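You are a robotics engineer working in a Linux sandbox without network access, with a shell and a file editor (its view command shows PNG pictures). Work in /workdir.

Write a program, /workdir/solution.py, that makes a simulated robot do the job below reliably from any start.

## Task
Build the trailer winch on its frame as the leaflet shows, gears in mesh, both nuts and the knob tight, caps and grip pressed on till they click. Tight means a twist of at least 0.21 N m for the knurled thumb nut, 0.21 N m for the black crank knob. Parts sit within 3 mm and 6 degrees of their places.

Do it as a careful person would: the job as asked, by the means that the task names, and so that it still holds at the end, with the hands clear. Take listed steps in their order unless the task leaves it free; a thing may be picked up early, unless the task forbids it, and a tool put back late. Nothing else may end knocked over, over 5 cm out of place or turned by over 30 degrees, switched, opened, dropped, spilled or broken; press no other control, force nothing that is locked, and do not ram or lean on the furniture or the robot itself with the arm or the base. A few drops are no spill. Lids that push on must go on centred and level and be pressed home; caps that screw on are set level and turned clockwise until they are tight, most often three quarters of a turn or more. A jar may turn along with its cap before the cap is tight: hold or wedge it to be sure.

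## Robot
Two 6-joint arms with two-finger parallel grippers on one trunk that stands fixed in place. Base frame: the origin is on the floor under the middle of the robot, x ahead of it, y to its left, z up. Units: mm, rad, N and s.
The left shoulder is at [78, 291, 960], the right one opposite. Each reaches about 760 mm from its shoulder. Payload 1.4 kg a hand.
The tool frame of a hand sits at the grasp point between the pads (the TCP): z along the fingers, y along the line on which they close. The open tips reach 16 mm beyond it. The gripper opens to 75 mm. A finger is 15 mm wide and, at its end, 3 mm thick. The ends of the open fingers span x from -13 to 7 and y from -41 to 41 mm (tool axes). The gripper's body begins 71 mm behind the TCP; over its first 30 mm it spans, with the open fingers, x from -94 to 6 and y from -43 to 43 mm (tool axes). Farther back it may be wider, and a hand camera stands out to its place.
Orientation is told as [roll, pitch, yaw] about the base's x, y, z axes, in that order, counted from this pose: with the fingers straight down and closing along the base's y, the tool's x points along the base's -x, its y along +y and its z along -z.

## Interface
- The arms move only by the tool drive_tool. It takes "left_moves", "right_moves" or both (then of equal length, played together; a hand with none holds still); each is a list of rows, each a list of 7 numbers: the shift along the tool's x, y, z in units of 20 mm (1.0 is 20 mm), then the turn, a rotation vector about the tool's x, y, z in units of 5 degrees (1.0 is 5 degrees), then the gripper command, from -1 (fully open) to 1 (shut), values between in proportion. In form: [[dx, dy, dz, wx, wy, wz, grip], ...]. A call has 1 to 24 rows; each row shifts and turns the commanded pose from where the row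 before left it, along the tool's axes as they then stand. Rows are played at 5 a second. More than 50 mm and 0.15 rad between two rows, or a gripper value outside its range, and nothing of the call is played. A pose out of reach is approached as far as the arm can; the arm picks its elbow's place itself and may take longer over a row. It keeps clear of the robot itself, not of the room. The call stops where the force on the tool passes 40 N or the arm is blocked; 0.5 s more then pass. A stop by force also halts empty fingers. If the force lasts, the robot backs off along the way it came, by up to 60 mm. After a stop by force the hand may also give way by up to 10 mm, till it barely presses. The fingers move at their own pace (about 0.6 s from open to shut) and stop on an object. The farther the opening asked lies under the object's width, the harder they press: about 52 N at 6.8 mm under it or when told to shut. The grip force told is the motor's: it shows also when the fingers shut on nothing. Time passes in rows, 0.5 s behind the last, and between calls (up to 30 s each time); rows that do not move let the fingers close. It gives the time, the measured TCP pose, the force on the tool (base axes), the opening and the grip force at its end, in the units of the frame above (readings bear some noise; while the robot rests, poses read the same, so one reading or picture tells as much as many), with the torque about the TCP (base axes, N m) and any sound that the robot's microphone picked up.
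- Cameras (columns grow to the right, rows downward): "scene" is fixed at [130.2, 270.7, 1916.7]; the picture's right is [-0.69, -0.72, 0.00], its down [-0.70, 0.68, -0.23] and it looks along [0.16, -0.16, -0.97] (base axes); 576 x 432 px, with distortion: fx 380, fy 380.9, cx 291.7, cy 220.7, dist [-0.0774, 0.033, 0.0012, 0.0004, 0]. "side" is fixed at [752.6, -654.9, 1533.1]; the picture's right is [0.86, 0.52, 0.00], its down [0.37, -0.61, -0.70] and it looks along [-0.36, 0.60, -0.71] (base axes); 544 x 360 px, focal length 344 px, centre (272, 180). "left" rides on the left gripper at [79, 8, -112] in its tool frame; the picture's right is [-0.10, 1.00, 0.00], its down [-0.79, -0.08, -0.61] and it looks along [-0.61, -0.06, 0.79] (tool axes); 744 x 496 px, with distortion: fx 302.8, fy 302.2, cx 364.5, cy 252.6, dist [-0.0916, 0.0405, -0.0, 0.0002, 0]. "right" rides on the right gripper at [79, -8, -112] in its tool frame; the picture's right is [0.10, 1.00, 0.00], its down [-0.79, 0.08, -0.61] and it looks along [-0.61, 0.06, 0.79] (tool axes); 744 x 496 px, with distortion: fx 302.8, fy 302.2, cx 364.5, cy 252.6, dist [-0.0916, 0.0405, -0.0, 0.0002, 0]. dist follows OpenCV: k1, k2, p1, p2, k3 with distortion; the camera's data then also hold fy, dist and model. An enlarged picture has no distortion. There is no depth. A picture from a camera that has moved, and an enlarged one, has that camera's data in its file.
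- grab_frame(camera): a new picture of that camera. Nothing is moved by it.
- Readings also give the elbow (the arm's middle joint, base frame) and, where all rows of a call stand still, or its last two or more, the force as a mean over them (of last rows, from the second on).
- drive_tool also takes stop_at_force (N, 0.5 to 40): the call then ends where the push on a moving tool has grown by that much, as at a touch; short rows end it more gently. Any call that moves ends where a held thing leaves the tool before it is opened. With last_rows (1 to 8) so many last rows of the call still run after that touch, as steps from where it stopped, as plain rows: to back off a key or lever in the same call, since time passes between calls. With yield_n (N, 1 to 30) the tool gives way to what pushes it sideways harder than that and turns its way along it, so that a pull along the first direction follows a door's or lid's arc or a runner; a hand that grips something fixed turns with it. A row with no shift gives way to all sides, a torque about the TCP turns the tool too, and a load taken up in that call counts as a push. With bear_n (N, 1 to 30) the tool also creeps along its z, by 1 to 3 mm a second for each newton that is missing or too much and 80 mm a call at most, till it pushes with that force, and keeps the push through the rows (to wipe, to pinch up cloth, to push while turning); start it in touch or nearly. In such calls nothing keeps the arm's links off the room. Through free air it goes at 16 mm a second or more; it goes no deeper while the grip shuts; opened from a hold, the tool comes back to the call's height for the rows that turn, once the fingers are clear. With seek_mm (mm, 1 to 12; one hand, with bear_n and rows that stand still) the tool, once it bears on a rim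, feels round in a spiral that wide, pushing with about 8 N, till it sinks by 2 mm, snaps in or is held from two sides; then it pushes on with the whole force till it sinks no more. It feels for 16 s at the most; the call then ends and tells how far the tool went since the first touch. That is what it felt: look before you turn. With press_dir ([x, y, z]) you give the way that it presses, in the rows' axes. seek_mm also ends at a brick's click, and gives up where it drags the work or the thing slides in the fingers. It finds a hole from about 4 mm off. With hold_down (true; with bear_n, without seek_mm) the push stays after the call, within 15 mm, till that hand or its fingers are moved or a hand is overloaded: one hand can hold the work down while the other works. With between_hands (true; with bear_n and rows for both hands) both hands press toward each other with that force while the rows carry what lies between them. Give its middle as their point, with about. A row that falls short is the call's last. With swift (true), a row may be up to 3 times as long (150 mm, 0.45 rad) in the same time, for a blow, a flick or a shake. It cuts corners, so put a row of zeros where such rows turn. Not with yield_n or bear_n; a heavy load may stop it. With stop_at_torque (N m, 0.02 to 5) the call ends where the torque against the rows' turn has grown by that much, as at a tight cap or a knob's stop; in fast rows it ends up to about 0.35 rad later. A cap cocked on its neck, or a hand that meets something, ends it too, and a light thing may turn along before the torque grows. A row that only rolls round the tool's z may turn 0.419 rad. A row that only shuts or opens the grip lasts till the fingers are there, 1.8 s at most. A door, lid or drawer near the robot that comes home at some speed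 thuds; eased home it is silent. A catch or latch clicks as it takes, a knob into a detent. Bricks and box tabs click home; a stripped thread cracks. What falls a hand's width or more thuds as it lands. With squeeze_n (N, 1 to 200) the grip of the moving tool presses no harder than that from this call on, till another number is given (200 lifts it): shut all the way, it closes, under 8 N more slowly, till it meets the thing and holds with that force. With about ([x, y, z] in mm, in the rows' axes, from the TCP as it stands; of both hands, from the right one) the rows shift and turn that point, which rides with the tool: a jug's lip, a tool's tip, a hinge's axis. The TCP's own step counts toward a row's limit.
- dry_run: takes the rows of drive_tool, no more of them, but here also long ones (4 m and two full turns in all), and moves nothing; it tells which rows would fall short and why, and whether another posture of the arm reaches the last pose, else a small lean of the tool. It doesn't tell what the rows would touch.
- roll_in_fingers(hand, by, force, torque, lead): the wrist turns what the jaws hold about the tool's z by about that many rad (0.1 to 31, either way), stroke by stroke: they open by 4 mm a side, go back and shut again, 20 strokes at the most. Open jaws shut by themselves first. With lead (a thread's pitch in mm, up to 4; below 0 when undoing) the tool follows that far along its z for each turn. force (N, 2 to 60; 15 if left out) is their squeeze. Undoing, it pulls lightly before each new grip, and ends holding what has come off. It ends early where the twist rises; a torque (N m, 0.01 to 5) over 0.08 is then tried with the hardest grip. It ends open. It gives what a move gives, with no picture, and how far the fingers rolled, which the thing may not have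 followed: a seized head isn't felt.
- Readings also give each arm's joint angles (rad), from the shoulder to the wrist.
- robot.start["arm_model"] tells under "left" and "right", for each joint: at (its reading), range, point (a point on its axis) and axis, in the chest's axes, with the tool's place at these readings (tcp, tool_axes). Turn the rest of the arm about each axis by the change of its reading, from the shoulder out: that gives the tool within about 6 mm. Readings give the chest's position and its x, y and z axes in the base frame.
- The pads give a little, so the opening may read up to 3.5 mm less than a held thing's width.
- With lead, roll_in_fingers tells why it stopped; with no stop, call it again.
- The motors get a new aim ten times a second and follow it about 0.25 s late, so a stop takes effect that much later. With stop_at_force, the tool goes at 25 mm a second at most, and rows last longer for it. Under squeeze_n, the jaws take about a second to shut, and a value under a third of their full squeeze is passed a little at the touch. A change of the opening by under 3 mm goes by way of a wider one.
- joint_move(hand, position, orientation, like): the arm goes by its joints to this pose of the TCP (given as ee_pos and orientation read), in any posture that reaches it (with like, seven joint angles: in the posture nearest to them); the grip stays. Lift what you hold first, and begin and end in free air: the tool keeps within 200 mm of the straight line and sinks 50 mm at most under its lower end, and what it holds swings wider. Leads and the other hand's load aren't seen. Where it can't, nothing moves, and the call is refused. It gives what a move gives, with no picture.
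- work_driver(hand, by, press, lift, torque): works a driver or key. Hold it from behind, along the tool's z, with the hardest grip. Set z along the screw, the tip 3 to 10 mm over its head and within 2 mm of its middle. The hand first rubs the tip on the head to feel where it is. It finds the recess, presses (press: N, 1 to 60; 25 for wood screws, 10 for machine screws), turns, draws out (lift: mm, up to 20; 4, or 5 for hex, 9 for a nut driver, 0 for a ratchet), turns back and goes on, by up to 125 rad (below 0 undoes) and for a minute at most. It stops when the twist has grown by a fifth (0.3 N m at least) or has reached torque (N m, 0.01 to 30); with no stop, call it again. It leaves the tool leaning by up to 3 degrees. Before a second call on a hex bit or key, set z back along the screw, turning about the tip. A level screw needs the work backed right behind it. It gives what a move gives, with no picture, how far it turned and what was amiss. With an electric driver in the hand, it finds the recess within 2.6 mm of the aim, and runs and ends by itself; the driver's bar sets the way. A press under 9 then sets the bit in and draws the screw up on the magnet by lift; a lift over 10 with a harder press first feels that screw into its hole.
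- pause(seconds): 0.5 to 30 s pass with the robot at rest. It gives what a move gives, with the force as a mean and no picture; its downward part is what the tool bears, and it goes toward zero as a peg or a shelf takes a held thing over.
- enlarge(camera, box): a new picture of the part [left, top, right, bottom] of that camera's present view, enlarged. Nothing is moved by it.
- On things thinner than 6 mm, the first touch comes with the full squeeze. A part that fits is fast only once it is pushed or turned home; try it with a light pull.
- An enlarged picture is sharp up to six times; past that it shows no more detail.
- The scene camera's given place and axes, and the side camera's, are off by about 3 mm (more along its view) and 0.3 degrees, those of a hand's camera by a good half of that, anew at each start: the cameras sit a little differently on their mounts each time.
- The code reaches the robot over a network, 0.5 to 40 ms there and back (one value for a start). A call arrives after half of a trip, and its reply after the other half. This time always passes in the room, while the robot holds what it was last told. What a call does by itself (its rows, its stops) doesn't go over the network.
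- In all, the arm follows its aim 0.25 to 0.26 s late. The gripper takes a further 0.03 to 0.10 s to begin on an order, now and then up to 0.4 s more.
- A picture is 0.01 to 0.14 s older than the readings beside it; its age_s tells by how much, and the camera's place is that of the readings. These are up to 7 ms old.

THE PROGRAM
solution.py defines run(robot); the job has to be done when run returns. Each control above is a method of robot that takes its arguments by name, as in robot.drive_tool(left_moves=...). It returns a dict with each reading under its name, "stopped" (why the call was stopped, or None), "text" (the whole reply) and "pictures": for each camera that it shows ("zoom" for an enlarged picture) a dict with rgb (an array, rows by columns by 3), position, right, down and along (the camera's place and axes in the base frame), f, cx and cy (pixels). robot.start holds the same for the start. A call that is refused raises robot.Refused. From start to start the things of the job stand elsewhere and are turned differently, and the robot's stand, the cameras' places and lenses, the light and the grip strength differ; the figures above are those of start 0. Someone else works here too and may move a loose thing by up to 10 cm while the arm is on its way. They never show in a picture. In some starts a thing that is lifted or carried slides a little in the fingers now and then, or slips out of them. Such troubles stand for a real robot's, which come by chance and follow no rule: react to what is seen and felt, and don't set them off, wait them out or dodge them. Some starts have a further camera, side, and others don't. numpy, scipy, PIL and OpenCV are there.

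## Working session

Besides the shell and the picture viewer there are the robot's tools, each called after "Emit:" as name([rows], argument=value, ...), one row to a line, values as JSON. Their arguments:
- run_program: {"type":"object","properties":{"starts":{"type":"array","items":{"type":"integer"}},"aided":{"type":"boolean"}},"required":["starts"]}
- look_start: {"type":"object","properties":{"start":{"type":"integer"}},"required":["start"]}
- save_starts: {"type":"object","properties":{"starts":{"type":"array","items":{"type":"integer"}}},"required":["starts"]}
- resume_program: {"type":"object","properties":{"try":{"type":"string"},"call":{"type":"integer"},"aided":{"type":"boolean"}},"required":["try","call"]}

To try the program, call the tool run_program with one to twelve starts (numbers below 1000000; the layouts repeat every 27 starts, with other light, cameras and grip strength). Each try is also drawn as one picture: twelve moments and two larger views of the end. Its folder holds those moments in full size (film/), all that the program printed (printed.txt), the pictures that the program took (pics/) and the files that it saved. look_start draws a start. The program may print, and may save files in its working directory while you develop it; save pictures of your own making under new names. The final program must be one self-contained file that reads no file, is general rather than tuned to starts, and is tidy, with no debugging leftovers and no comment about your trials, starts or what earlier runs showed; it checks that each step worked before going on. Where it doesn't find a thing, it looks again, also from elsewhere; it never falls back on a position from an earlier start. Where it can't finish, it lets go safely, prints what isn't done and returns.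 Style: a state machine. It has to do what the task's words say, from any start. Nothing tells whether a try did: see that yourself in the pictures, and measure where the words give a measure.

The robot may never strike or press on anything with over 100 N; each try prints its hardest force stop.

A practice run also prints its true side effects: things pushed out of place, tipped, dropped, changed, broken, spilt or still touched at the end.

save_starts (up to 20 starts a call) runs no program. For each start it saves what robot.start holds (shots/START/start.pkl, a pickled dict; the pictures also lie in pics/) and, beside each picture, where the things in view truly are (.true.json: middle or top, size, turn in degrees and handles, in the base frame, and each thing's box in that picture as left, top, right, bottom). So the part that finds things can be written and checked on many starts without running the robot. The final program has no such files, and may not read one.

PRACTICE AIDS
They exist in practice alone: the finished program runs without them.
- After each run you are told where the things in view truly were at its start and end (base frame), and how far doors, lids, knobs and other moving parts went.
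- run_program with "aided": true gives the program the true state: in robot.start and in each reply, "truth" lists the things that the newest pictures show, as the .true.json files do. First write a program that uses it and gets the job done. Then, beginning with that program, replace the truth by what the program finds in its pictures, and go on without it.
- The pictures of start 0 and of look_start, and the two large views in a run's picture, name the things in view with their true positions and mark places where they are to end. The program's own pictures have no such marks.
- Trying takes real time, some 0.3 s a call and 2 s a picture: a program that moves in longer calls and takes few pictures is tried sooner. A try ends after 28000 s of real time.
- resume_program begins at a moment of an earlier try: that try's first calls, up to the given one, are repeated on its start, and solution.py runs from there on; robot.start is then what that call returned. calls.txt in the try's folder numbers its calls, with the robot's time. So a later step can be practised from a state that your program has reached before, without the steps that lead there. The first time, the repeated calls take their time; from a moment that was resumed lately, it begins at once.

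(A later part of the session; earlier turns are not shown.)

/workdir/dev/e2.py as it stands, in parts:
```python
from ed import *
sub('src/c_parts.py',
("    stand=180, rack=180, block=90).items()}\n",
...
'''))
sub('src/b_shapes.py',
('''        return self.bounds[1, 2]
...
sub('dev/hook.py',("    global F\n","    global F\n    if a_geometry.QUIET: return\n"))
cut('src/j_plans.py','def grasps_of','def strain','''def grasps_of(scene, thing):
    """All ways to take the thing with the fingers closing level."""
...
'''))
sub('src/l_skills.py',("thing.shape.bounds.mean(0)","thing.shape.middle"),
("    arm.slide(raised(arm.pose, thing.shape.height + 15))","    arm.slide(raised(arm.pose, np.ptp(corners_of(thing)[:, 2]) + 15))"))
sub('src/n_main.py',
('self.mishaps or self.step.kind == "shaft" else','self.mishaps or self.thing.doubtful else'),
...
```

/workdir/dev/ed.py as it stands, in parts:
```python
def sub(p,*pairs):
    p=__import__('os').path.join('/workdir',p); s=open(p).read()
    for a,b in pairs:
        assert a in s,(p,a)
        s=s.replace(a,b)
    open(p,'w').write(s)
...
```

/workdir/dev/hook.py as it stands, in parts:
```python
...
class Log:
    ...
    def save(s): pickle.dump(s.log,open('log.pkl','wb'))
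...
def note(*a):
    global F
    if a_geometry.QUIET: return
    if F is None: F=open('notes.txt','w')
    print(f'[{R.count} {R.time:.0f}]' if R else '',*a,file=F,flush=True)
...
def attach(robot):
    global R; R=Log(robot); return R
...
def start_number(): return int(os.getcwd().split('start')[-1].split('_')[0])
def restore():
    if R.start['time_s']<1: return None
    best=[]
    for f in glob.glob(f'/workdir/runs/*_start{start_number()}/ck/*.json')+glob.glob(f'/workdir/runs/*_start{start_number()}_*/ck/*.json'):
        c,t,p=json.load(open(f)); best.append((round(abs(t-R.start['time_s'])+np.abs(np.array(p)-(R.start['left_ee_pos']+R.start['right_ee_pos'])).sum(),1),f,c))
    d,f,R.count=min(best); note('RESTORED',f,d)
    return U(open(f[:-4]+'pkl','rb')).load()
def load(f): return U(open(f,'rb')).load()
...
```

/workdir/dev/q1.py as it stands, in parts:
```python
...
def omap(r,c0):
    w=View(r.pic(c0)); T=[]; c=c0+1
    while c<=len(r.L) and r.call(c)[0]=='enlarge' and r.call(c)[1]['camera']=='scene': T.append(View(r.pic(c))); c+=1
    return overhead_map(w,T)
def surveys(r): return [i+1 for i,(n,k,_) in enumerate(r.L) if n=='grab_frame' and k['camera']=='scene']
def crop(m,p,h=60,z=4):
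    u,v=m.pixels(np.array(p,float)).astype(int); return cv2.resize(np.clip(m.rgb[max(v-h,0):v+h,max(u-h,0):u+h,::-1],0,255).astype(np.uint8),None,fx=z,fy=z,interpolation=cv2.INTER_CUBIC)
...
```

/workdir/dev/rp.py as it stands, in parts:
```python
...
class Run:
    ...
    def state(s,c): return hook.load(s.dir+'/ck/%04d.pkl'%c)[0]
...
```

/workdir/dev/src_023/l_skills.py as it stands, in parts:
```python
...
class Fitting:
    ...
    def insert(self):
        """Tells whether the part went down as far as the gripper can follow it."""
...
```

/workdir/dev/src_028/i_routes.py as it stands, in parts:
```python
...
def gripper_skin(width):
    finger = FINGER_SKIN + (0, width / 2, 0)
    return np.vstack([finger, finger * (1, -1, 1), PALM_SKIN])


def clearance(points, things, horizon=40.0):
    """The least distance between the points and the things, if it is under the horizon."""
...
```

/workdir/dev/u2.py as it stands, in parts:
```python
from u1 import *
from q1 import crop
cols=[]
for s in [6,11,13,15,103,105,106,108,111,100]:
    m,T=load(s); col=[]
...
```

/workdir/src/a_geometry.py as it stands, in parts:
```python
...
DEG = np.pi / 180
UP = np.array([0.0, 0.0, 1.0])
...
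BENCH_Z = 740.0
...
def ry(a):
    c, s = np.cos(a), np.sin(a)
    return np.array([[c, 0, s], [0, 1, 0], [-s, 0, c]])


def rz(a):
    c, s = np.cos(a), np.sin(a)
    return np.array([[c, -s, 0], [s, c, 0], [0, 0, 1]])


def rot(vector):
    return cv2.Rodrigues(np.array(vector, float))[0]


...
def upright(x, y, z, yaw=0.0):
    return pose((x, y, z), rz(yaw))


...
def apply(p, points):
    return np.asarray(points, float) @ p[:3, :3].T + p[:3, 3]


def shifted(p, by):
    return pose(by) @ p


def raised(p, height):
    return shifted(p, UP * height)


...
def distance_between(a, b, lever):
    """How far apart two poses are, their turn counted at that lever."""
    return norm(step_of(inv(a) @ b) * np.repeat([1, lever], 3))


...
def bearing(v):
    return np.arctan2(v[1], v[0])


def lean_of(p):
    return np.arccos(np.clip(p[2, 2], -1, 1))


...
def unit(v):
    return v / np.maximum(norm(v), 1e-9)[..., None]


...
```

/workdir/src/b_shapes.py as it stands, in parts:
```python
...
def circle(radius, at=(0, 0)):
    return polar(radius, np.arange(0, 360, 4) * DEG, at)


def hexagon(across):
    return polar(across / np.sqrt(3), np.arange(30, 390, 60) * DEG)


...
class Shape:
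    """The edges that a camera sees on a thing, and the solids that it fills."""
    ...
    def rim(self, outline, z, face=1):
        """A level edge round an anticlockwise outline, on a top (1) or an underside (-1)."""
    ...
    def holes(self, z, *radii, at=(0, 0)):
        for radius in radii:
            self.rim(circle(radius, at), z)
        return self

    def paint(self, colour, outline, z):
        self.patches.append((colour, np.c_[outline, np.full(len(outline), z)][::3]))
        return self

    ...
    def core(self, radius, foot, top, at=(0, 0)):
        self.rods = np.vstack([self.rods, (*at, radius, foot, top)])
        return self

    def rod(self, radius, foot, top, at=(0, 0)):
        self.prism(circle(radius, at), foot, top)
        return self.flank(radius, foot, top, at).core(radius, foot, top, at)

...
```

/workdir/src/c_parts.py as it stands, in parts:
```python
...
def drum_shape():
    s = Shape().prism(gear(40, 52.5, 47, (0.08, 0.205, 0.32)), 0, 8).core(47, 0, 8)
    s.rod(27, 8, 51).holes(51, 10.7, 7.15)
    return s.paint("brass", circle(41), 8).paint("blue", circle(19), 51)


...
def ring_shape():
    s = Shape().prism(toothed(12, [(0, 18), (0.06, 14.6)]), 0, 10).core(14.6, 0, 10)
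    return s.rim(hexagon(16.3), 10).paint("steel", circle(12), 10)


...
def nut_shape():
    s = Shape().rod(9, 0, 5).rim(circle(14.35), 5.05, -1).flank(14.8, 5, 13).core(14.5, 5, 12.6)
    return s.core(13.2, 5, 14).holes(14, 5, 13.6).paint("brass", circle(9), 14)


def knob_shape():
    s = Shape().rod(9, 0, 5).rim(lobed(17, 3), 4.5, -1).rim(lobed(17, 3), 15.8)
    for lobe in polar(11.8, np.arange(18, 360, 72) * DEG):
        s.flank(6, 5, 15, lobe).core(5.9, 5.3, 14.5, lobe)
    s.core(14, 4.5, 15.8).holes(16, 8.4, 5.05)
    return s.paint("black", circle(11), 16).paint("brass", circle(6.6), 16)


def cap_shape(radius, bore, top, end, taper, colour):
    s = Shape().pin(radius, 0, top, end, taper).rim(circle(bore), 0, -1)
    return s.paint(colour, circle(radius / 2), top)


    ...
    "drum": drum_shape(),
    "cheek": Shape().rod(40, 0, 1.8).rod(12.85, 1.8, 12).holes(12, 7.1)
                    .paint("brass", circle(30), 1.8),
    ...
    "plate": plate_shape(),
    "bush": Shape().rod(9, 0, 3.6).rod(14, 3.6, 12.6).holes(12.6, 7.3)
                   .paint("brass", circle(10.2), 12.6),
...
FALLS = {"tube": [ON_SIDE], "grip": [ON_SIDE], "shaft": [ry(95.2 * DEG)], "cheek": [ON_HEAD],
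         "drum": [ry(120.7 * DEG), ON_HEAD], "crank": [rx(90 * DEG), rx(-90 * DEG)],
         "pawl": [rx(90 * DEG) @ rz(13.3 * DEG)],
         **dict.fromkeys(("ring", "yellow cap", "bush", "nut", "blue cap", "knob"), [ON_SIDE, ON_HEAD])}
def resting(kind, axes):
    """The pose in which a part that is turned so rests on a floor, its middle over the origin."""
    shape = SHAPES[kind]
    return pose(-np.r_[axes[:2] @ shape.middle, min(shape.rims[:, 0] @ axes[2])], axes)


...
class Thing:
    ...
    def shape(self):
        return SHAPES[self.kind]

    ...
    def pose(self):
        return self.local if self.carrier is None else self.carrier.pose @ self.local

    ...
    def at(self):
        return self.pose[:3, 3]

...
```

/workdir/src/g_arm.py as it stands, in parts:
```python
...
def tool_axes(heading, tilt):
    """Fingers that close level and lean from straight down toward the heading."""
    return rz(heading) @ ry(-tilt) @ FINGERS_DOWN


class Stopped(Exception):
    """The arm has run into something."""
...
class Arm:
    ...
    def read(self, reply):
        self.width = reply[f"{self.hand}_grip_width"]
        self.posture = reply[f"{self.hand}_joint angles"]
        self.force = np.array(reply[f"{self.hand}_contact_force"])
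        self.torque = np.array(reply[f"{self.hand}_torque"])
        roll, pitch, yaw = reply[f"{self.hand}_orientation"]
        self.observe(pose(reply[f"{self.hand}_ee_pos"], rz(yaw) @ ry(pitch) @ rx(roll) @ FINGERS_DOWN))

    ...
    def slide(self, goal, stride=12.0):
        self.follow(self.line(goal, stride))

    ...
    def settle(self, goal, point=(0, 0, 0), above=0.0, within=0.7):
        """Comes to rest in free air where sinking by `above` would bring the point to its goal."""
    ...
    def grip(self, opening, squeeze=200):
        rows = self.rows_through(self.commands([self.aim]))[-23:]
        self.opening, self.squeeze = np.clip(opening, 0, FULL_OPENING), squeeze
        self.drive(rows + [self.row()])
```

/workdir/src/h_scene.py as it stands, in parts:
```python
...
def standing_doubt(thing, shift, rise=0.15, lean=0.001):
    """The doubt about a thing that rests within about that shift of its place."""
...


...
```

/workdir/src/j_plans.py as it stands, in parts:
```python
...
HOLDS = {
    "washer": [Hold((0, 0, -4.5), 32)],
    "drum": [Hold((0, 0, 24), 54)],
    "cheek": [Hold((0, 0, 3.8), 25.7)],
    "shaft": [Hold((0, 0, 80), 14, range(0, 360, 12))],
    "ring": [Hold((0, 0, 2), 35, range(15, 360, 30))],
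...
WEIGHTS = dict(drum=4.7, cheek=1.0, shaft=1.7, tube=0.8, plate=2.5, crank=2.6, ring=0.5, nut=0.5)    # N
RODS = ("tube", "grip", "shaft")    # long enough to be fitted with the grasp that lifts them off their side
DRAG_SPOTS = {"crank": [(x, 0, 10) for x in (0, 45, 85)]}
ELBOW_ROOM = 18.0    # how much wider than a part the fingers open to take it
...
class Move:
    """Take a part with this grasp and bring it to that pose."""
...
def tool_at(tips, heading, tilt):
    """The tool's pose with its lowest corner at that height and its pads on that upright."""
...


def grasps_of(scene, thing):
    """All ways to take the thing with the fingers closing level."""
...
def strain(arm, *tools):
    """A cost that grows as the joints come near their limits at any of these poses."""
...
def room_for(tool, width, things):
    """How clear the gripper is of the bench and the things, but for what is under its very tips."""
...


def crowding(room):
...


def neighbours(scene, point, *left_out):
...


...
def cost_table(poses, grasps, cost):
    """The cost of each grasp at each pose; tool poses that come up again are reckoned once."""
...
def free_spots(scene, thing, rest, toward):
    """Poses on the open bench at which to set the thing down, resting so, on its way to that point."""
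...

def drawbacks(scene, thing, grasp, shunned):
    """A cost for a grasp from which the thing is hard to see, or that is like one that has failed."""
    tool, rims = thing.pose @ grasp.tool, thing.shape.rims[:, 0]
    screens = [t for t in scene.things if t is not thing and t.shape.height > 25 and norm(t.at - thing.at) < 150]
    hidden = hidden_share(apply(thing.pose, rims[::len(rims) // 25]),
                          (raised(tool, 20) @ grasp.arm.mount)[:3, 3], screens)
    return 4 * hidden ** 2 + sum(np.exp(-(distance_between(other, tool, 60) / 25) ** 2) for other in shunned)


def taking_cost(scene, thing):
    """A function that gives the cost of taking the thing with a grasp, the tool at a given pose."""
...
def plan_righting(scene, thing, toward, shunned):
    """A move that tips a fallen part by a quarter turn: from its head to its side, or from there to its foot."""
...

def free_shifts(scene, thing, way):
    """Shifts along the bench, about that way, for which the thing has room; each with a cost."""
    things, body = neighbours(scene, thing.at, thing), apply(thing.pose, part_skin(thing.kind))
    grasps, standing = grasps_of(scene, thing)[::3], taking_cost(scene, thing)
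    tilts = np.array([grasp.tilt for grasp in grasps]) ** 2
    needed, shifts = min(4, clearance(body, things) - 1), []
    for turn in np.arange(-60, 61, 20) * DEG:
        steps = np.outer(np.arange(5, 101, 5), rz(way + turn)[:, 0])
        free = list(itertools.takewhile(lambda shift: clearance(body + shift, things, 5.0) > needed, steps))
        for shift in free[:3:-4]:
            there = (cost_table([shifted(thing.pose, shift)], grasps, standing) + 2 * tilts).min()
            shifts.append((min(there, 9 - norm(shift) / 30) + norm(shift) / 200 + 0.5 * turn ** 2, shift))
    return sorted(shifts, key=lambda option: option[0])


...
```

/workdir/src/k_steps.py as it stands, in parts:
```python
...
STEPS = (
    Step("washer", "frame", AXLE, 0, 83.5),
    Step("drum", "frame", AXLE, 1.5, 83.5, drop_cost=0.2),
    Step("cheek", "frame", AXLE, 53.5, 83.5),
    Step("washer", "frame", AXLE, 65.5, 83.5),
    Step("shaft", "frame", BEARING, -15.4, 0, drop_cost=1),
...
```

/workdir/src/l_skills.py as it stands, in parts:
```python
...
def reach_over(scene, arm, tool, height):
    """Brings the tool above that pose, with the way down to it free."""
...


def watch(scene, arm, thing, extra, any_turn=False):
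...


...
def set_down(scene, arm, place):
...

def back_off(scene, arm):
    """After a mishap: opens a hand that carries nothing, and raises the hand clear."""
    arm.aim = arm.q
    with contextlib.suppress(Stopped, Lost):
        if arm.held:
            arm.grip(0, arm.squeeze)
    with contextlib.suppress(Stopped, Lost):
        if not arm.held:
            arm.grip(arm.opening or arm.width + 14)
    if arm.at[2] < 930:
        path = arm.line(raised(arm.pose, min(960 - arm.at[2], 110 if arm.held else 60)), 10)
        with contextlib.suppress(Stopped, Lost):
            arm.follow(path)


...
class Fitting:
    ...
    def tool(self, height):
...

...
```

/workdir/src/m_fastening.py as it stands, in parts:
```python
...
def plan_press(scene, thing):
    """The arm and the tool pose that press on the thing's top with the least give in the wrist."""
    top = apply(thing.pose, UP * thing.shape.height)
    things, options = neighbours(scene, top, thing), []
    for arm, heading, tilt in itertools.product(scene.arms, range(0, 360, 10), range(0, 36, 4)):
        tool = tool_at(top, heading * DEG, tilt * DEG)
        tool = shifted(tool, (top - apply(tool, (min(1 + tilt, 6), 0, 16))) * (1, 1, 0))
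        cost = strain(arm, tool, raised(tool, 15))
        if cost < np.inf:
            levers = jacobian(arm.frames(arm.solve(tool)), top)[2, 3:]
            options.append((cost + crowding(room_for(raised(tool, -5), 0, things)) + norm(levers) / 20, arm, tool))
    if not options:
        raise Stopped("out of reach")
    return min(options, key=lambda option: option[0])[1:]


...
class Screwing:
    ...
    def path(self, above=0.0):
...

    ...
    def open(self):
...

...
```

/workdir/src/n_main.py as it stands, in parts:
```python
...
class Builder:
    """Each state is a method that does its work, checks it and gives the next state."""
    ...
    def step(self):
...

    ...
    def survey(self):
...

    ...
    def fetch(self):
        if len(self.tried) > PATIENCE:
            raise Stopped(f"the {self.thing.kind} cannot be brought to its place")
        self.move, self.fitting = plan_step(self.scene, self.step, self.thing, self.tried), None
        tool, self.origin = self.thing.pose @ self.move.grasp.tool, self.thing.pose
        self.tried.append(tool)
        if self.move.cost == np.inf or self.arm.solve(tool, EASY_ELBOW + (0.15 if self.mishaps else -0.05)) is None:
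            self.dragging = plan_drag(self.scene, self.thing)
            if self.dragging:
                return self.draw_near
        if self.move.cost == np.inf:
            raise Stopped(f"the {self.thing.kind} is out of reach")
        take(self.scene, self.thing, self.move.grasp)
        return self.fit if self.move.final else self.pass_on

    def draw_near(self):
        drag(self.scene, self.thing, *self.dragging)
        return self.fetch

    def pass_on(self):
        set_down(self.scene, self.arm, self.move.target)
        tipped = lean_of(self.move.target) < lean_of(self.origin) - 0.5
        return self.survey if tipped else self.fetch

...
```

View /workdir/view/v24b.png

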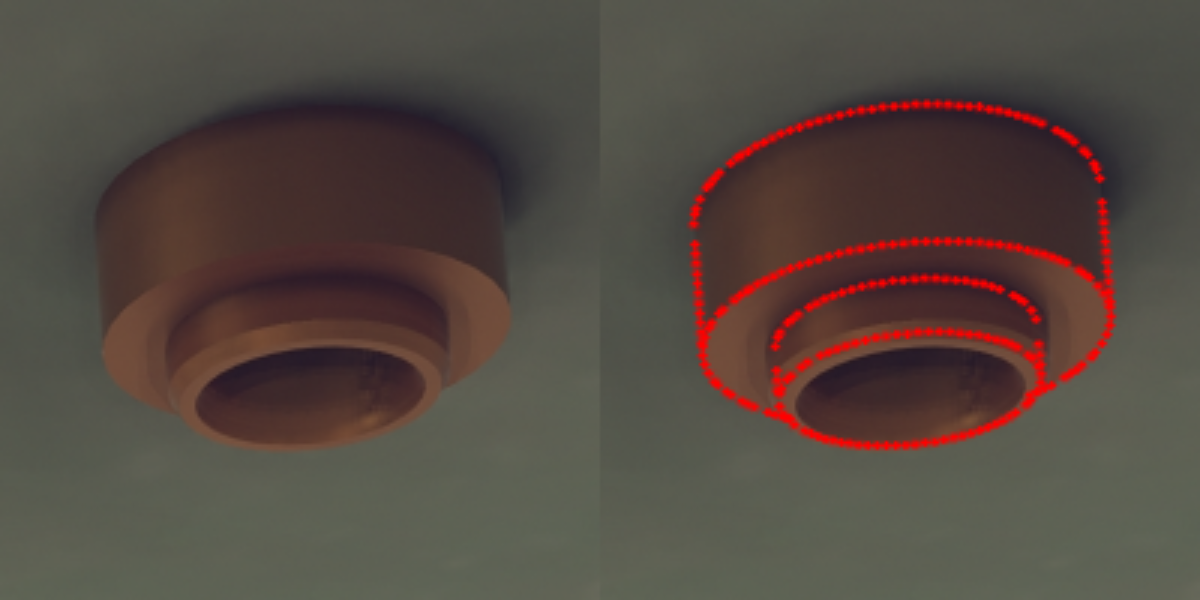

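```bash
cd /workdir/dev && cat > e3.py <<'EOF'
from ed import *
sub('src/b_shapes.py',("    def paint(",'''    def bore(self, radius):
        """The hole as it shows on the underside."""
        return self.rim(circle(radius), 0, -1)

    def paint('''))
sub('src/c_parts.py',
("s.rod(27, 8, 51).holes(51, 10.7, 7.15)","s.rod(27, 8, 51).holes(51, 10.7, 7.15).bore(7.15)"),
("s.rim(hexagon(16.3), 10).paint","s.rim(hexagon(16.3), 0, -1).rim(hexagon(16.3), 10).paint"),
(".holes(14, 5, 13.6).paint",".holes(14, 5, 13.6).bore(5).paint"),
(".holes(16, 8.4, 5.05)",".holes(16, 8.4, 5.05).bore(5)"),
(".rim(circle(bore), 0, -1)",".bore(bore)"),
(".holes(12, 7.1)",".holes(12, 7.1).bore(7.1)"),
('Shape().rod(9, 0, 3.6).rod(14, 3.6, 12.6).holes(12.6, 7.3)','Shape().rod(9.4, 0.9, 3.6).core(8.5, 0, 2).rod(14, 3.6, 12.6).holes(12.6, 7.3).bore(7.3)'),
)
sub('src/j_plans.py',
("DRAG_SPOTS =",'''# How the rim of an upended disc is pinched: the tool's tilt, its distance from the axis and its height.
PINCHES = {"drum": (85, 50, 53), "cheek": (70, 34, 26)}
PINCH_OPENING = 36.0
DRAG_SPOTS ='''),
("def free_shifts",'''def plan_flip(scene, thing, shunned):
    """An arm, and the tool's poses that pinch an upended disc and that lay it down turned over."""
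    tilt, radius, height = PINCHES[thing.kind]
    things, options = neighbours(scene, thing.at, thing), []
    for arm, heading, roll in itertools.product(scene.arms, np.arange(0, 360, 10) * DEG, (np.pi / 2, -np.pi / 2)):
        foot = upright(*thing.at[:2], thing.floor, heading)
        pinch = foot @ pose((-radius, 0, height), tool_axes(0, tilt * DEG) @ rz(roll))
        lay = foot @ pose(np.multiply((-0.45, 0, 0.37), thing.shape.size), tool_axes(0, 72 * DEG) @ rz(-roll))
        tools = [shifted(tool, back * foot[:3, 0]) for tool in (pinch, lay) for back in (-35, 0)]
        cost = strain(arm, *tools, raised(pinch, 120), raised(lay, 120)) + likeness_to(shunned, pinch)
        if cost < np.inf:
            options.append((cost + crowding(min(room_for(tool, PINCH_OPENING, things) for tool in tools)), arm, tools))
    note("  flip", sorted(round(o[0], 1) for o in options)[:9])
    return cheapest(options)


def free_shifts'''),
("def drawbacks(",'''def likeness_to(shunned, tool):
    return sum(np.exp(-(distance_between(other, tool, 60) / 25) ** 2) for other in shunned)


def cheapest(options):
    """What follows the cost in the option that costs least."""
    cost, *best = min(options, key=lambda option: option[0], default=[np.inf])
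    if cost == np.inf:
        raise Stopped("out of reach")
    return best


def drawbacks('''),
("4 * hidden ** 2 + sum(np.exp(-(distance_between(other, tool, 60) / 25) ** 2) for other in shunned)","4 * hidden ** 2 + likeness_to(shunned, tool)"))
sub('src/m_fastening.py',('''    if not options:
        raise Stopped("out of reach")
    return min(options, key=lambda option: option[0])[1:]
''','    return cheapest(options)\n'))
sub('src/l_skills.py',("def back_off(",'''def flip(scene, thing, arm, tools):
    """Pinches the rim of an upended disc, turns it over and lays it down."""
    planned, arm.opening = thing.at.copy(), PINCH_OPENING
    reach_over(scene, arm, tools[0], 45)
    watch(scene, arm, thing, standing_doubt(thing, 3, 1))
    ready, pinch, clear, lay = (shifted(tool, thing.at - planned) for tool in tools)
    arm.slide(raised(ready, 5))
    arm.settle(ready, above=5, within=1.5)
    arm.slide(pinch, 4)
    note("  pinch", arm.at - pinch[:3, 3], arm.force)
    arm.grip(0)
    note("  pinched", arm.at - pinch[:3, 3], arm.force, arm.width)
    arm.slide(raised(arm.pose, 60), 6)
    with arm.bearing(-WEIGHTS[thing.kind], UP * thing.shape.size / 2):
        reach_over(scene, arm, lay, 60)
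        arm.slide(lay, 5)
    note("  laid", arm.at - lay[:3, 3], arm.force, arm.width)
    arm.grip(PINCH_OPENING - 10)
    arm.slide(clear, 4)
    arm.slide(raised(arm.pose, 60))


def back_off('''))
sub('src/n_main.py',
("        self.move, self.fitting = plan_step(","        if self.thing.upended and self.thing.kind in PINCHES:\n            return self.turn_over\n        self.move, self.fitting = plan_step("),
("    def draw_near(",'''    def turn_over(self):
        arm, tools = plan_flip(self.scene, self.thing, self.tried)
        self.tried.append(tools[1])
        flip(self.scene, self.thing, arm, tools)
        return self.survey

    def draw_near('''),
("tipped = lean_of(self.move.target) < lean_of(self.origin) - 0.5","tipped = abs(lean_of(self.move.target) - lean_of(self.origin)) > 0.5"))
EOF
python3 e3.py; cat > drv3.py <<'EOF'
import sys; sys.path.insert(0,'/workdir/dev')
import hook,traceback
from n_main import *
import n_main,k_steps,j_plans
# (step index, what is done to the part first): numbers = tip it to that lean; 'drop' = open the fingers on the way
JOBS={0:[(11,[90,172]),(15,[90])],1:[(12,[90,172]),(6,[90])],2:[(5,[90,172]),(7,['drop'])],3:[(7,[90,172]),(12,['drop'])],
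      4:[(14,[90,172]),(5,['drop'])],5:[(16,[90,172]),(11,['drop'])],6:[(1,[105]),(2,[110])],7:[(1,[105,172]),(15,[90])],
      8:[(2,[110]),(1,['drop']),(16,['drop'])]}
def tipping(scene,thing,toward,lean):
    grasps,standing,options=grasps_of(scene,thing),taking_cost(scene,thing),[]
    if thing.kind in('crank','pawl'): grasps=[g for g in grasps if g.hold is HOLDS[thing.kind][-1] and abs(g.tool[0,1])>.99]
    for g,take in zip(grasps,cost_table([thing.pose],grasps,standing)[0]):
        for way in(1,-1):
            rest=resting(thing.kind,rot((thing.pose@g.tool)[:3,1]*way*(lean_of(thing.pose)-lean))@thing.pose[:3,:3])
            drop=max(3-apply(rest@g.tool,gripper_skin(g.opening))[:,2].min(),0)
            if take<np.inf and drop<25 and abs(lean_of(rest)-lean)<.2: options.append((take+.4*drop,g,raised(rest,drop)))
    move=Move(grasps[0],thing.pose,np.inf,False)
    for cost,g,rest in sorted(options,key=lambda o:o[0])[:8]:
        for spot in free_spots(scene,thing,rest,toward) if cost<move.cost-.3 else():
            t=cost+standing(g,spot@g.tool)
            if t<move.cost: move=Move(g,spot,t,False)
    note('PRACTICE TIP',thing.kind,lean/DEG,move.cost); return move
hook.CAP=1000
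def run(robot):
    robot=hook.attach(robot)
    try:
        st=hook.restore()
        if st is None:
            b=Builder(robot); name='survey'; b.jobs=JOBS[hook.start_number()]; b.todo=[STEPS[i] for i,m in b.jobs]
        else: b,name=st
        todo=lambda:b.jobs[-len(b.todo)][1]
        plan0,pass0,give0,fetch0=n_main.plan_step,Builder.pass_on,Builder.give_up,Builder.fetch
        def plan_step(sc,step,thing,*a,**k):
            if todo() and todo()[0]!='drop':
                m=tipping(sc,thing,seat_of(sc,step)[:3,3],todo()[0]*DEG); m.practice=True
                if m.cost<np.inf: return m
            return plan0(sc,step,thing,*a,**k)
        def maybe_drop():
            if todo() and todo()[0]=='drop':
                todo().pop(0); arm=b.arm; arm.slide(raised(arm.pose,60)); note('PRACTICE DROP',b.thing.at)
                arm.opening=70; arm.slide(shifted(arm.pose,40*unit(np.array((400,50,0))-arm.at*(1,1,0)))@pose(axes=ry(.3)),14); arm.grip(0)
        def pass_on(b):
            maybe_drop()
            if getattr(b.move,'practice',0): b.move.practice=0; todo().pop(0)
            return pass0(b)
        def fit(b):
            maybe_drop(); note('HELD OK'); set_down(b.scene,b.arm,b.origin); return b.tick_off
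        def give_up(b):
            if len(b.todo)>1 and not any(a.held for a in b.scene.arms): note('SKIPPED'); return b.tick_off
            return give0(b)
        Builder.fit,Builder.pass_on,Builder.give_up,n_main.plan_step=fit,pass_on,give_up,plan_step
        seat0=k_steps.seat_of
        def seat_of(sc,step,yaw=0.0):
            if step.guide!='frame': return sc.one('frame').pose@upright(32.5+115*(step.guide=='crank'),0,step.seat+(95 if step.guide=='crank' else -15),yaw*(step.kind!='crank'))
            return seat0(sc,step,yaw)
        k_steps.seat_of=n_main.seat_of=seat_of
        b.run(getattr(b,name))
    except Exception: note(traceback.format_exc()); print(traceback.format_exc()[-300:])
    finally: robot.save()
EOF
cat > v2.py <<'EOF'
# offline: righting plans for fallen parts in stored scenes
from rp import *
import j_plans,time,h_scene,e_survey
from q1 import omap,surveys
from drv3 import tipping
import drv3
j_plans.note=drv3.note=lambda *a:print(*a)
r=Run('028_start22'); b=r.state(94); sc=b.scene; m=omap(r,surveys(r)[1]); sc.overhead=lambda:m
e_survey.note=lambda *a:print(*a) if 'drum' in a else 0
t=time.time(); sc.survey('drum'); print(time.time()-t,sc.one('drum').pose[:3,2:].T); plan_flip(sc,sc.one('drum'),[])
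sc=r.state(38).scene
for kind in FALLS:
    if kind in RODS: continue
    th=sc.one(kind); old=th.local
    for axes in FALLS[kind]:
        th.local=upright(*old[:2,3],BENCH_Z,0.7)@resting(kind,axes); t=time.time(); print('--',kind,round(lean_of(th.pose)/DEG),end=' ')
        try:
            if th.upended and kind in PINCHES: plan_flip(sc,th,[])
            else: plan_righting(sc,th,sc.one('frame').at,[])
        except Exception as e: print(repr(e))
        print('    %.1f s'%(time.time()-t))
    th.local=old
EOF
python3 v2.py 2>&1 | cut -c1-230
```

```text
Traceback (most recent call last):
  File "/workdir/dev/v2.py", line 10, in <module>
    t=time.time(); sc.survey('drum'); print(time.time()-t,sc.one('drum').pose[:3,2:].T); plan_flip(sc,sc.one('drum'),[])
                   ~~~~~~~~~^^^^^^^^
  File "/workdir/src/h_scene.py", line 114, in survey
    for new in likeliest(find(view, kind, free, BENCH_Z + FOOT_HEIGHTS.get(kind, 0)), wanted):
                         ~~~~^^^^^^^^^^^^^^^^^^^^^^^^^^^^^^^^^^^^^^^^^^^^^^^^^^^^^^^
  File "/workdir/src/e_survey.py", line 98, in find
    note("find", kind, np.round([f[0] for f in found], 2))
    ~~~~^^^^^^^^^^^^^^^^^^^^^^^^^^^^^^^^^^^^^^^^^^^^^^^^^^
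  File "/workdir/dev/v2.py", line 9, in <lambda>
    e_survey.note=lambda *a:print(*a) if 'drum' in a else 0
                                         ^^^^^^^^^^^
ValueError: The truth value of an array with more than one element is ambiguous. Use a.any() or a.all()
```

```bash
cd /workdir/dev && sed -i "s/if 'drum' in a else/if a[1]=='drum' else/" v2.py && python3 v2.py 2>&1 | cut -c1-230
```

```text
find drum [0. 0. 0. 0. 0.]
find drum [0. 0. 0. 0. 0.]
  fallen drum [(np.float64(0.34), array([597., 162., 765.]), 180), (np.float64(0.2), array([595., 166., 765.]), 180), (np.float64(0.17), array([594., 155., 765.]), 180)]
8.620275974273682 [[  0.     0.    -1.  ]
 [597.41 162.39 791.  ]]
  flip [np.float64(inf), np.float64(inf), np.float64(inf), np.float64(inf), np.float64(inf), np.float64(inf), np.float64(inf), np.float64(inf), np.float64(inf)]
Traceback (most recent call last):
  File "/workdir/dev/v2.py", line 10, in <module>
    t=time.time(); sc.survey('drum'); print(time.time()-t,sc.one('drum').pose[:3,2:].T); plan_flip(sc,sc.one('drum'),[])
                                                                                         ~~~~~~~~~^^^^^^^^^^^^^^^^^^^^^^
  File "/workdir/src/j_plans.py", line 294, in plan_flip
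    return cheapest(options)
  File "/workdir/src/j_plans.py", line 194, in cheapest
    raise Stopped("out of reach")
g_arm.Stopped: out of reach
```

```bash
cd /workdir/dev && python3 - <<'EOF' 2>&1 | cut -c1-230
s=open('v2.py').read().replace("; plan_flip(sc,sc.one('drum'),[])","\nfrom q1 import crop\ncv2.imwrite('/workdir/view/v22m.png',crop(m,(520,130,760),330,1))")
open('v2.py','w').write(s)
EOF
python3 v2.py 2>&1 | sed 's/np.float64//g' | cut -c1-230 | tail -n +6
```

```text
-- cheek 180   flip [(inf), (inf)]
Stopped('out of reach')
    0.0 s
-- drum 121   righting left 0 cost inf ['tilt 40 q None', 'tilt 40 q None'] lean 121 [520.9  295.04 789.24] [520.9  295.04 789.24]
    0.0 s
-- drum 180   flip [(inf), (inf), (inf), (inf), (inf), (inf)]
Stopped('out of reach')
    0.1 s
-- crank 90   righting right 9 cost 3.3 ['tilt 20 q [ 0.83  0.77  1.64  0.7   0.38 -1.44]', 'tilt 38 q [-0.25  0.96  1.55  1.31  0.09  0.08]'] lean 32 [211.32 -15.89 752.99] [ 351.34 -232.32  746.89]
    0.8 s
-- crank 90   righting right 36 cost 2.0 ['tilt 30 q [ 1.2   1.17  1.1   1.17 -0.42 -1.02]', 'tilt 52 q [ 0.09  0.87  1.57  0.01  0.67 -0.64]'] lean 8 [243.53 -54.13 753.  ] [492.49 -91.11 741.81]
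    1.0 s
-- pawl 90   righting right 6 cost 1.9 ['tilt 20 q [-0.37  1.06  1.23  1.17  0.19  0.48]', 'tilt 50 q [ 0.32  0.93  1.56  0.02  0.68 -0.7 ]'] lean 20 [ 418.2  -358.56  749.  ] [526.81 -39.98 744.82]
    0.4 s
-- ring 90   righting left 6 cost 1.4 ['tilt 20 q [ 0.02  0.65  2.03  0.76 -0.18 -0.54]', 'tilt 50 q [ 0.33  0.66  2.22 -0.55 -0.29  0.4 ]'] lean 20 [295.48 246.32 758.  ] [498.3  420.15 746.04]
    0.4 s
-- ring 180   righting left 7 cost 5.6 ['tilt 49 q [-0.69  0.44  2.49  0.32  0.88 -1.57]', 'tilt 41 q [ 1.08  1.09  1.38  1.17 -0.51 -0.67]'] lean 90 [299.31 249.54 750.  ] [317.88 544.53 758.12]
    1.3 s
-- yellow cap 90   righting left 4 cost 2.2 ['tilt 35 q [-0.8   0.91  1.45  0.86 -0.59  1.78]', 'tilt 35 q [-0.27  1.26  0.96  0.81 -0.57 -1.67]'] lean 20 [311.6  -47.68 747.99] [540.17  41.98 742.73]
    0.4 s
-- yellow cap 180   righting left 3 cost 7.4 ['tilt 52 q [-0.97  0.63  2.37 -0.76  0.11  0.05]', 'tilt 38 q [-0.25  1.26  0.98  0.8  -0.63 -1.65]'] lean 90 [316.03 -43.94 751.6 ] [540.49  45.78 751.93]
    1.4 s
-- bush 90   righting left 9 cost 1.4 ['tilt 20 q [0.7  0.83 1.69 0.98 0.04 0.11]', 'tilt 50 q [ 0.33  0.66  2.21 -0.55 -0.29  0.4 ]'] lean 20 [262.14 482.93 754.  ] [497.85 420.18 742.76]
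    0.4 s
-- bush 180   righting left 5 cost 6.2 ['tilt 52 q [ 1.13  0.43  2.54  0.06 -0.86  1.54]', 'tilt 38 q [ 0.89  1.07  1.42  1.25 -0.31 -0.37]'] lean 90 [266.96 486.99 752.6 ] [300.54 486.28 753.99]
    0.8 s
-- nut 90   righting right 1 cost 2.1 ['tilt 10 q [ 0.43  0.58  2.08  0.68 -0.02 -0.27]', 'tilt 48 q [ 0.33  0.94  1.51  0.09  0.64 -0.7 ]'] lean 32 [ 280.35 -212.93  754.34] [538.74 -43.49 744.77]
    0.4 s
-- nut 180   righting left 12 cost 6.1 ['tilt 49 q [-1.17  0.9   1.68 -0.29  0.05  0.09]', 'tilt 41 q [-0.24  1.26  0.99  0.78 -0.68 -1.65]'] lean 90 [ 285.7  -208.42  754.  ] [540.6   46.97 758.12]
    1.0 s
-- blue cap 90   righting right 3 cost 1.7 ['tilt 10 q [ 0.24  1.09  1.11  1.12 -0.05 -0.46]', 'tilt 48 q [ 0.2   0.82  1.78 -0.13  0.56 -0.58]'] lean 32 [ 453.82 -231.75  751.49] [ 538.   -122.87  746.09]
    0.4 s
-- blue cap 180   righting right 9 cost 6.2 ['tilt 52 q [ 0.15  0.57  2.52 -0.84  0.05 -0.03]', 'tilt 38 q [-0.44  0.8   2.    0.78  0.55  0.84]'] lean 90 [ 458.87 -227.5   753.2 ] [ 321.16 -286.5   751.93]
    0.9 s
-- knob 90   righting left 0 cost inf ['tilt 40 q None', 'tilt 40 q None'] lean 90 [ 590.68 -203.09  756.42] [ 590.68 -203.09  756.42]
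    0.1 s
-- knob 180   righting right 17 cost 5.3 ['tilt 49 q [ 0.01  0.96  1.49  0.12  0.69 -0.76]', 'tilt 41 q [-0.45  0.82  1.97  0.84  0.59  0.8 ]'] lean 90 [ 596.72 -198.    756.  ] [ 320.31 -287.97  758.12]
    0.9 s
```

View /workdir/view/v22m.png

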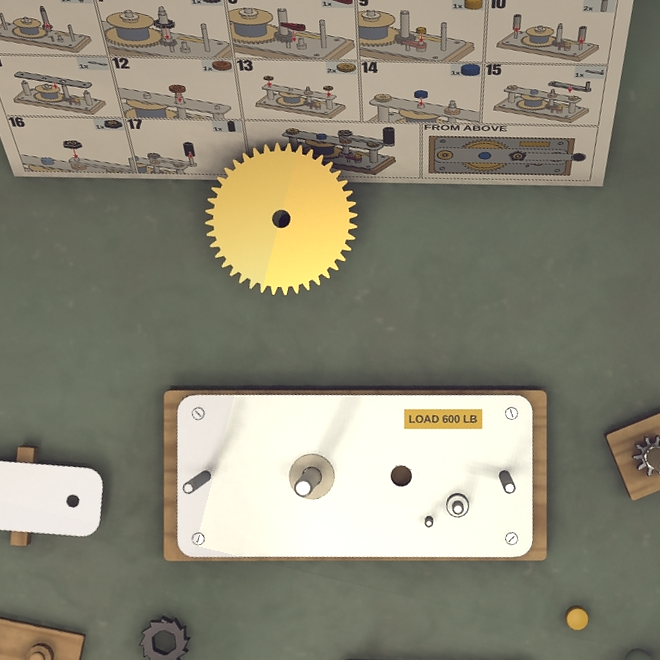

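```bash
cd /workdir; grep -H "slipped out" runs/0*/notes.txt | grep -v "024_" | sed 's/runs\///; s/notes.txt://; s/MISHAP Lost//' | cut -c1-90; ls -d runs/02[3-8]_* | tr '\n' ' '
```

```text
026_start14/[71 117] ('the washer has slipped out') 
026_start14/[92 149] ('the drum has slipped out') 
028_start19/[994 1768] ('the crank has slipped out') 
028_start21/[91 154] ('the drum has slipped out') 
028_start22/[91 165] ('the drum has slipped out') 
028_start24/[473 734] ('the bush has slipped out') 
runs/023_start0 runs/023_start1 runs/023_start14 runs/023_start18 runs/023_start19 runs/023_start25 runs/023_start3 runs/023_start4 runs/023_start6 runs/023_start9 runs/024_start0 runs/024_start14 runs/024_start18 runs/024_start2 runs/024_start9 runs/025_start14 runs/025_start18 runs/025_start4 runs/025_start9 runs/026_start10 runs/026_start11 runs/026_start12 runs/026_start13 runs/026_start14 runs/026_start15 runs/026_start16 runs/026_start18 runs/027_start100 runs/027_start101 runs/027_start102 runs/027_start103 runs/027_start104 runs/027_start105 runs/027_start106 runs/027_start107 runs/027_start108 runs/027_start109 runs/027_start110 runs/027_start111 runs/028_start17 runs/028_start19 runs/028_start20 runs/028_start21 runs/028_start22 runs/028_start23 runs/028_start24 runs/028_start26 runs/028_start5 runs/028_start7 runs/028_start8 
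```

```bash
cd /workdir; python3 - <<'EOF'
import pickle,numpy as np
for run,c in(('026_start14',71),('026_start14',92),('028_start19',994),('028_start21',91),('028_start22',91),('028_start24',473)):
    L=pickle.load(open(f'/workdir/runs/{run}/log.pkl','rb')); print(run,c)
    hand=[h for h in('left','right') if h+'_moves' in L[c-1][1]] or ['left']
    D=[i for i in range(c) if L[i][0]=='drive_tool'][-3:]
    for i in sorted(set(D+[c-1])):
        n,k,r=L[i]; h=hand[0]
        print('  ',i+1,n,len(k.get(h+'_moves',[])),k.get('squeeze_n'),r['time_s'],r[h+'_ee_pos'],r[h+'_grip_width'],r[h+'_grip_force'],(r['stopped'] or '')[:90],'thud' in r['text'])
EOF
```

```text
026_start14 71
   69 drive_tool 7 30 112.9 [516.7, 136.0, 853.6] 29.5 25.2  False
   70 drive_tool 2 30 113.8 [516.9, 134.7, 848.6] 29.5 25.6  False
   71 drive_tool 11 30 116.6 [519.3, 135.6, 786.5] 11.9 25.2  False
026_start14 92
   88 drive_tool 2 30 142.6 [618.1, 370.5, 784.5] 53.8 31.2  False
   89 drive_tool 7 30 144.5 [618.6, 369.9, 803.5] 53.8 31.5  False
   92 drive_tool 16 30 148.7 [625.4, 318.5, 947.4] 23.5 0.0 stopped in row 9 (left hand): the held thing left the tool; the commanded pose is now the  False
028_start19 994
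   992 drive_tool 11 30 1764.0 [463.8, 70.2, 903.3] 21.5 27.7  False
   993 drive_tool 11 30 1766.7 [464.2, 71.0, 908.1] 21.5 27.9  False
   994 drive_tool 11 30 1768.0 [463.4, 66.2, 912.0] 0.0 0.0 stopped in row 5 (left hand): the held thing left the tool; the commanded pose is now the  True
028_start21 91
   89 drive_tool 2 200 149.3 [331.2, 135.7, 776.5] 72.1 0.1  False
   90 drive_tool 2 30 151.2 [331.2, 135.7, 776.5] 52.7 30.1  False
   91 drive_tool 6 30 153.8 [336.9, 132.9, 809.0] 19.0 0.0 stopped in row 6 (left hand): the held thing left the tool; the commanded pose is now the  False
028_start22 91
   87 drive_tool 2 30 157.2 [539.7, 306.4, 777.3] 53.7 27.9  False
   88 drive_tool 6 30 158.9 [539.7, 307.1, 798.7] 53.7 27.2  False
   91 drive_tool 16 30 165.3 [426.6, 140.0, 910.2] 19.7 0.0 stopped in row 16 (left hand): the held thing left the tool; the commanded pose is now the True
028_start24 473
   469 drive_tool 2 30 728.2 [348.8, 581.7, 766.9] 26.7 28.8  False
   470 drive_tool 6 30 730.0 [349.1, 581.0, 791.0] 26.7 27.9  False
   473 drive_tool 24 30 734.0 [352.8, 578.7, 948.0] 0.0 0.1 stopped in row 9 (left hand): the held thing left the tool; the commanded pose is now the  False
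```

```bash
cd /workdir/dev && python3 - <<'EOF' 2>&1 | cut -c1-230
from rp import *
for kind,ws in(('drum',(30,38,43,46)),('nut',(9.5,)),('knob',(10.5,)),('yellow cap',(7.5,))):
  th=Thing(kind,upright(400,0,BENCH_Z)@resting(kind,FALLS[kind][0])); hold=HOLDS[kind][-1]
  for w in ws:
    waist=apply(th.pose,(0,0,w)); tips=np.r_[waist[:2],max(waist[2]-8,th.floor+2)]
    for heading in(0,np.pi):
        row=[]
        for tilt in(-40,-35,-30,*TILTS):
            tool=tool_at(tips,heading,tilt*DEG); P=apply(tool,gripper_skin(hold.width+ELBOW_ROOM)); f=P[:-len(PALM_SKIN)]
            row.append('%d:%.0f/%.0f/%.0f'%(tilt,f[:,2].min()-BENCH_Z,min(clearance(f+UP*h,[th]) for h in(0,30)),room_for(tool,40,[])))
        print(kind,w,round(heading),' '.join(row))
EOF
```

```text
drum 30 0 -40:20/1/15 -35:26/1/15 -30:26/1/15 -20:26/1/15 -10:26/-1/15 0:26/-1/15 10:26/-3/15 20:26/-3/15 30:26/-3/15 35:26/-4/15 40:26/-3/15 45:26/-4/15 49:26/-4/15 52:26/-4/15 57:26/-3/15 62:26/-3/2
drum 30 3 -40:20/-4/15 -35:26/-4/15 -30:26/-4/15 -20:26/-4/15 -10:26/-4/15 0:26/-4/15 10:26/-3/15 20:26/-3/15 30:26/-2/15 35:26/-3/15 40:26/-3/15 45:26/-2/15 49:26/-1/15 52:26/-1/15 57:26/-0/15 62:26/0/2
drum 38 0 -40:15/9/15 -35:22/9/15 -30:22/9/15 -20:22/8/15 -10:22/6/15 0:22/4/15 10:22/-2/15 20:22/-2/15 30:22/-4/15 35:22/-3/15 40:22/-4/15 45:22/-4/15 49:22/-4/15 52:22/-3/15 57:22/-2/11 62:22/-1/-2
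drum 38 3 -40:15/-4/15 -35:22/-4/15 -30:22/-4/15 -20:22/-4/15 -10:22/-4/15 0:22/-4/15 10:22/-4/15 20:22/-4/15 30:22/-2/15 35:22/0/15 40:22/2/15 45:22/4/15 49:22/4/15 52:22/5/15 57:22/6/11 62:22/8/-2
drum 43 0 -40:13/9/15 -35:19/9/15 -30:19/9/15 -20:19/9/15 -10:19/9/15 0:19/8/15 10:19/3/15 20:19/-2/15 30:19/-3/15 35:19/-3/15 40:19/-3/15 45:19/-3/15 49:19/-3/15 52:19/-3/15 57:19/-3/8 62:19/-4/-5
drum 43 3 -40:13/-4/15 -35:19/-4/15 -30:19/-4/15 -20:19/-3/15 -10:19/-4/15 0:19/-3/15 10:19/-2/15 20:19/-4/15 30:19/-0/15 35:19/2/15 40:19/5/15 45:19/7/15 49:19/9/15 52:19/9/15 57:19/9/8 62:19/9/-5
drum 46 0 -40:11/9/15 -35:18/9/15 -30:18/9/15 -20:18/9/15 -10:18/9/15 0:18/9/15 10:18/3/15 20:18/-2/15 30:18/-3/15 35:18/-3/15 40:18/-4/15 45:18/-4/15 49:18/-4/15 52:18/-4/15 57:18/-2/7 62:18/-1/-7
drum 46 3 -40:11/-4/15 -35:18/-4/15 -30:18/-4/15 -20:18/-3/15 -10:18/-3/15 0:18/-3/15 10:18/-4/15 20:18/-2/15 30:18/3/15 35:18/5/15 40:18/8/15 45:18/9/15 49:18/9/15 52:18/9/15 57:18/9/7 62:18/9/-7
nut 9.5 0 -40:-0/10/15 -35:6/10/15 -30:6/10/15 -20:6/10/15 -10:6/10/15 0:6/10/15 10:6/10/15 20:6/10/15 30:6/10/15 35:6/10/15 40:6/10/15 45:6/10/15 49:6/10/15 52:6/10/9 57:6/10/-5 62:6/10/-18
nut 9.5 3 -40:-0/10/15 -35:6/10/15 -30:6/10/15 -20:6/10/15 -10:6/10/15 0:6/10/15 10:6/10/15 20:6/10/15 30:6/10/15 35:6/10/15 40:6/10/15 45:6/10/15 49:6/10/15 52:6/10/9 57:6/10/-5 62:6/10/-18
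knob 10.5 0 -40:2/8/15 -35:8/8/15 -30:8/8/15 -20:8/8/15 -10:8/8/15 0:8/8/15 10:8/8/15 20:8/8/15 30:8/8/15 35:8/8/15 40:8/8/15 45:8/8/15 49:8/8/15 52:8/8/11 57:8/8/-3 62:8/8/-16
knob 10.5 3 -40:2/8/15 -35:8/8/15 -30:8/8/15 -20:8/8/15 -10:8/8/15 0:8/8/15 10:8/8/15 20:8/8/15 30:8/8/15 35:8/8/15 40:8/8/15 45:8/8/15 49:8/8/15 52:8/8/11 57:8/8/-3 62:8/8/-16
yellow cap 7.5 0 -40:-4/9/12 -35:2/9/15 -30:2/9/15 -20:2/9/15 -10:2/9/15 0:2/9/15 10:2/9/15 20:2/9/15 30:2/9/15 35:2/9/15 40:2/9/15 45:2/9/15 49:2/9/13 52:2/9/4 57:2/9/-9 62:2/9/-22
yellow cap 7.5 3 -40:-4/9/12 -35:2/9/15 -30:2/9/15 -20:2/9/15 -10:2/9/15 0:2/9/15 10:2/9/15 20:2/9/15 30:2/9/15 35:2/9/15 40:2/9/15 45:2/9/15 49:2/9/13 52:2/9/4 57:2/9/-9 62:2/9/-22
```

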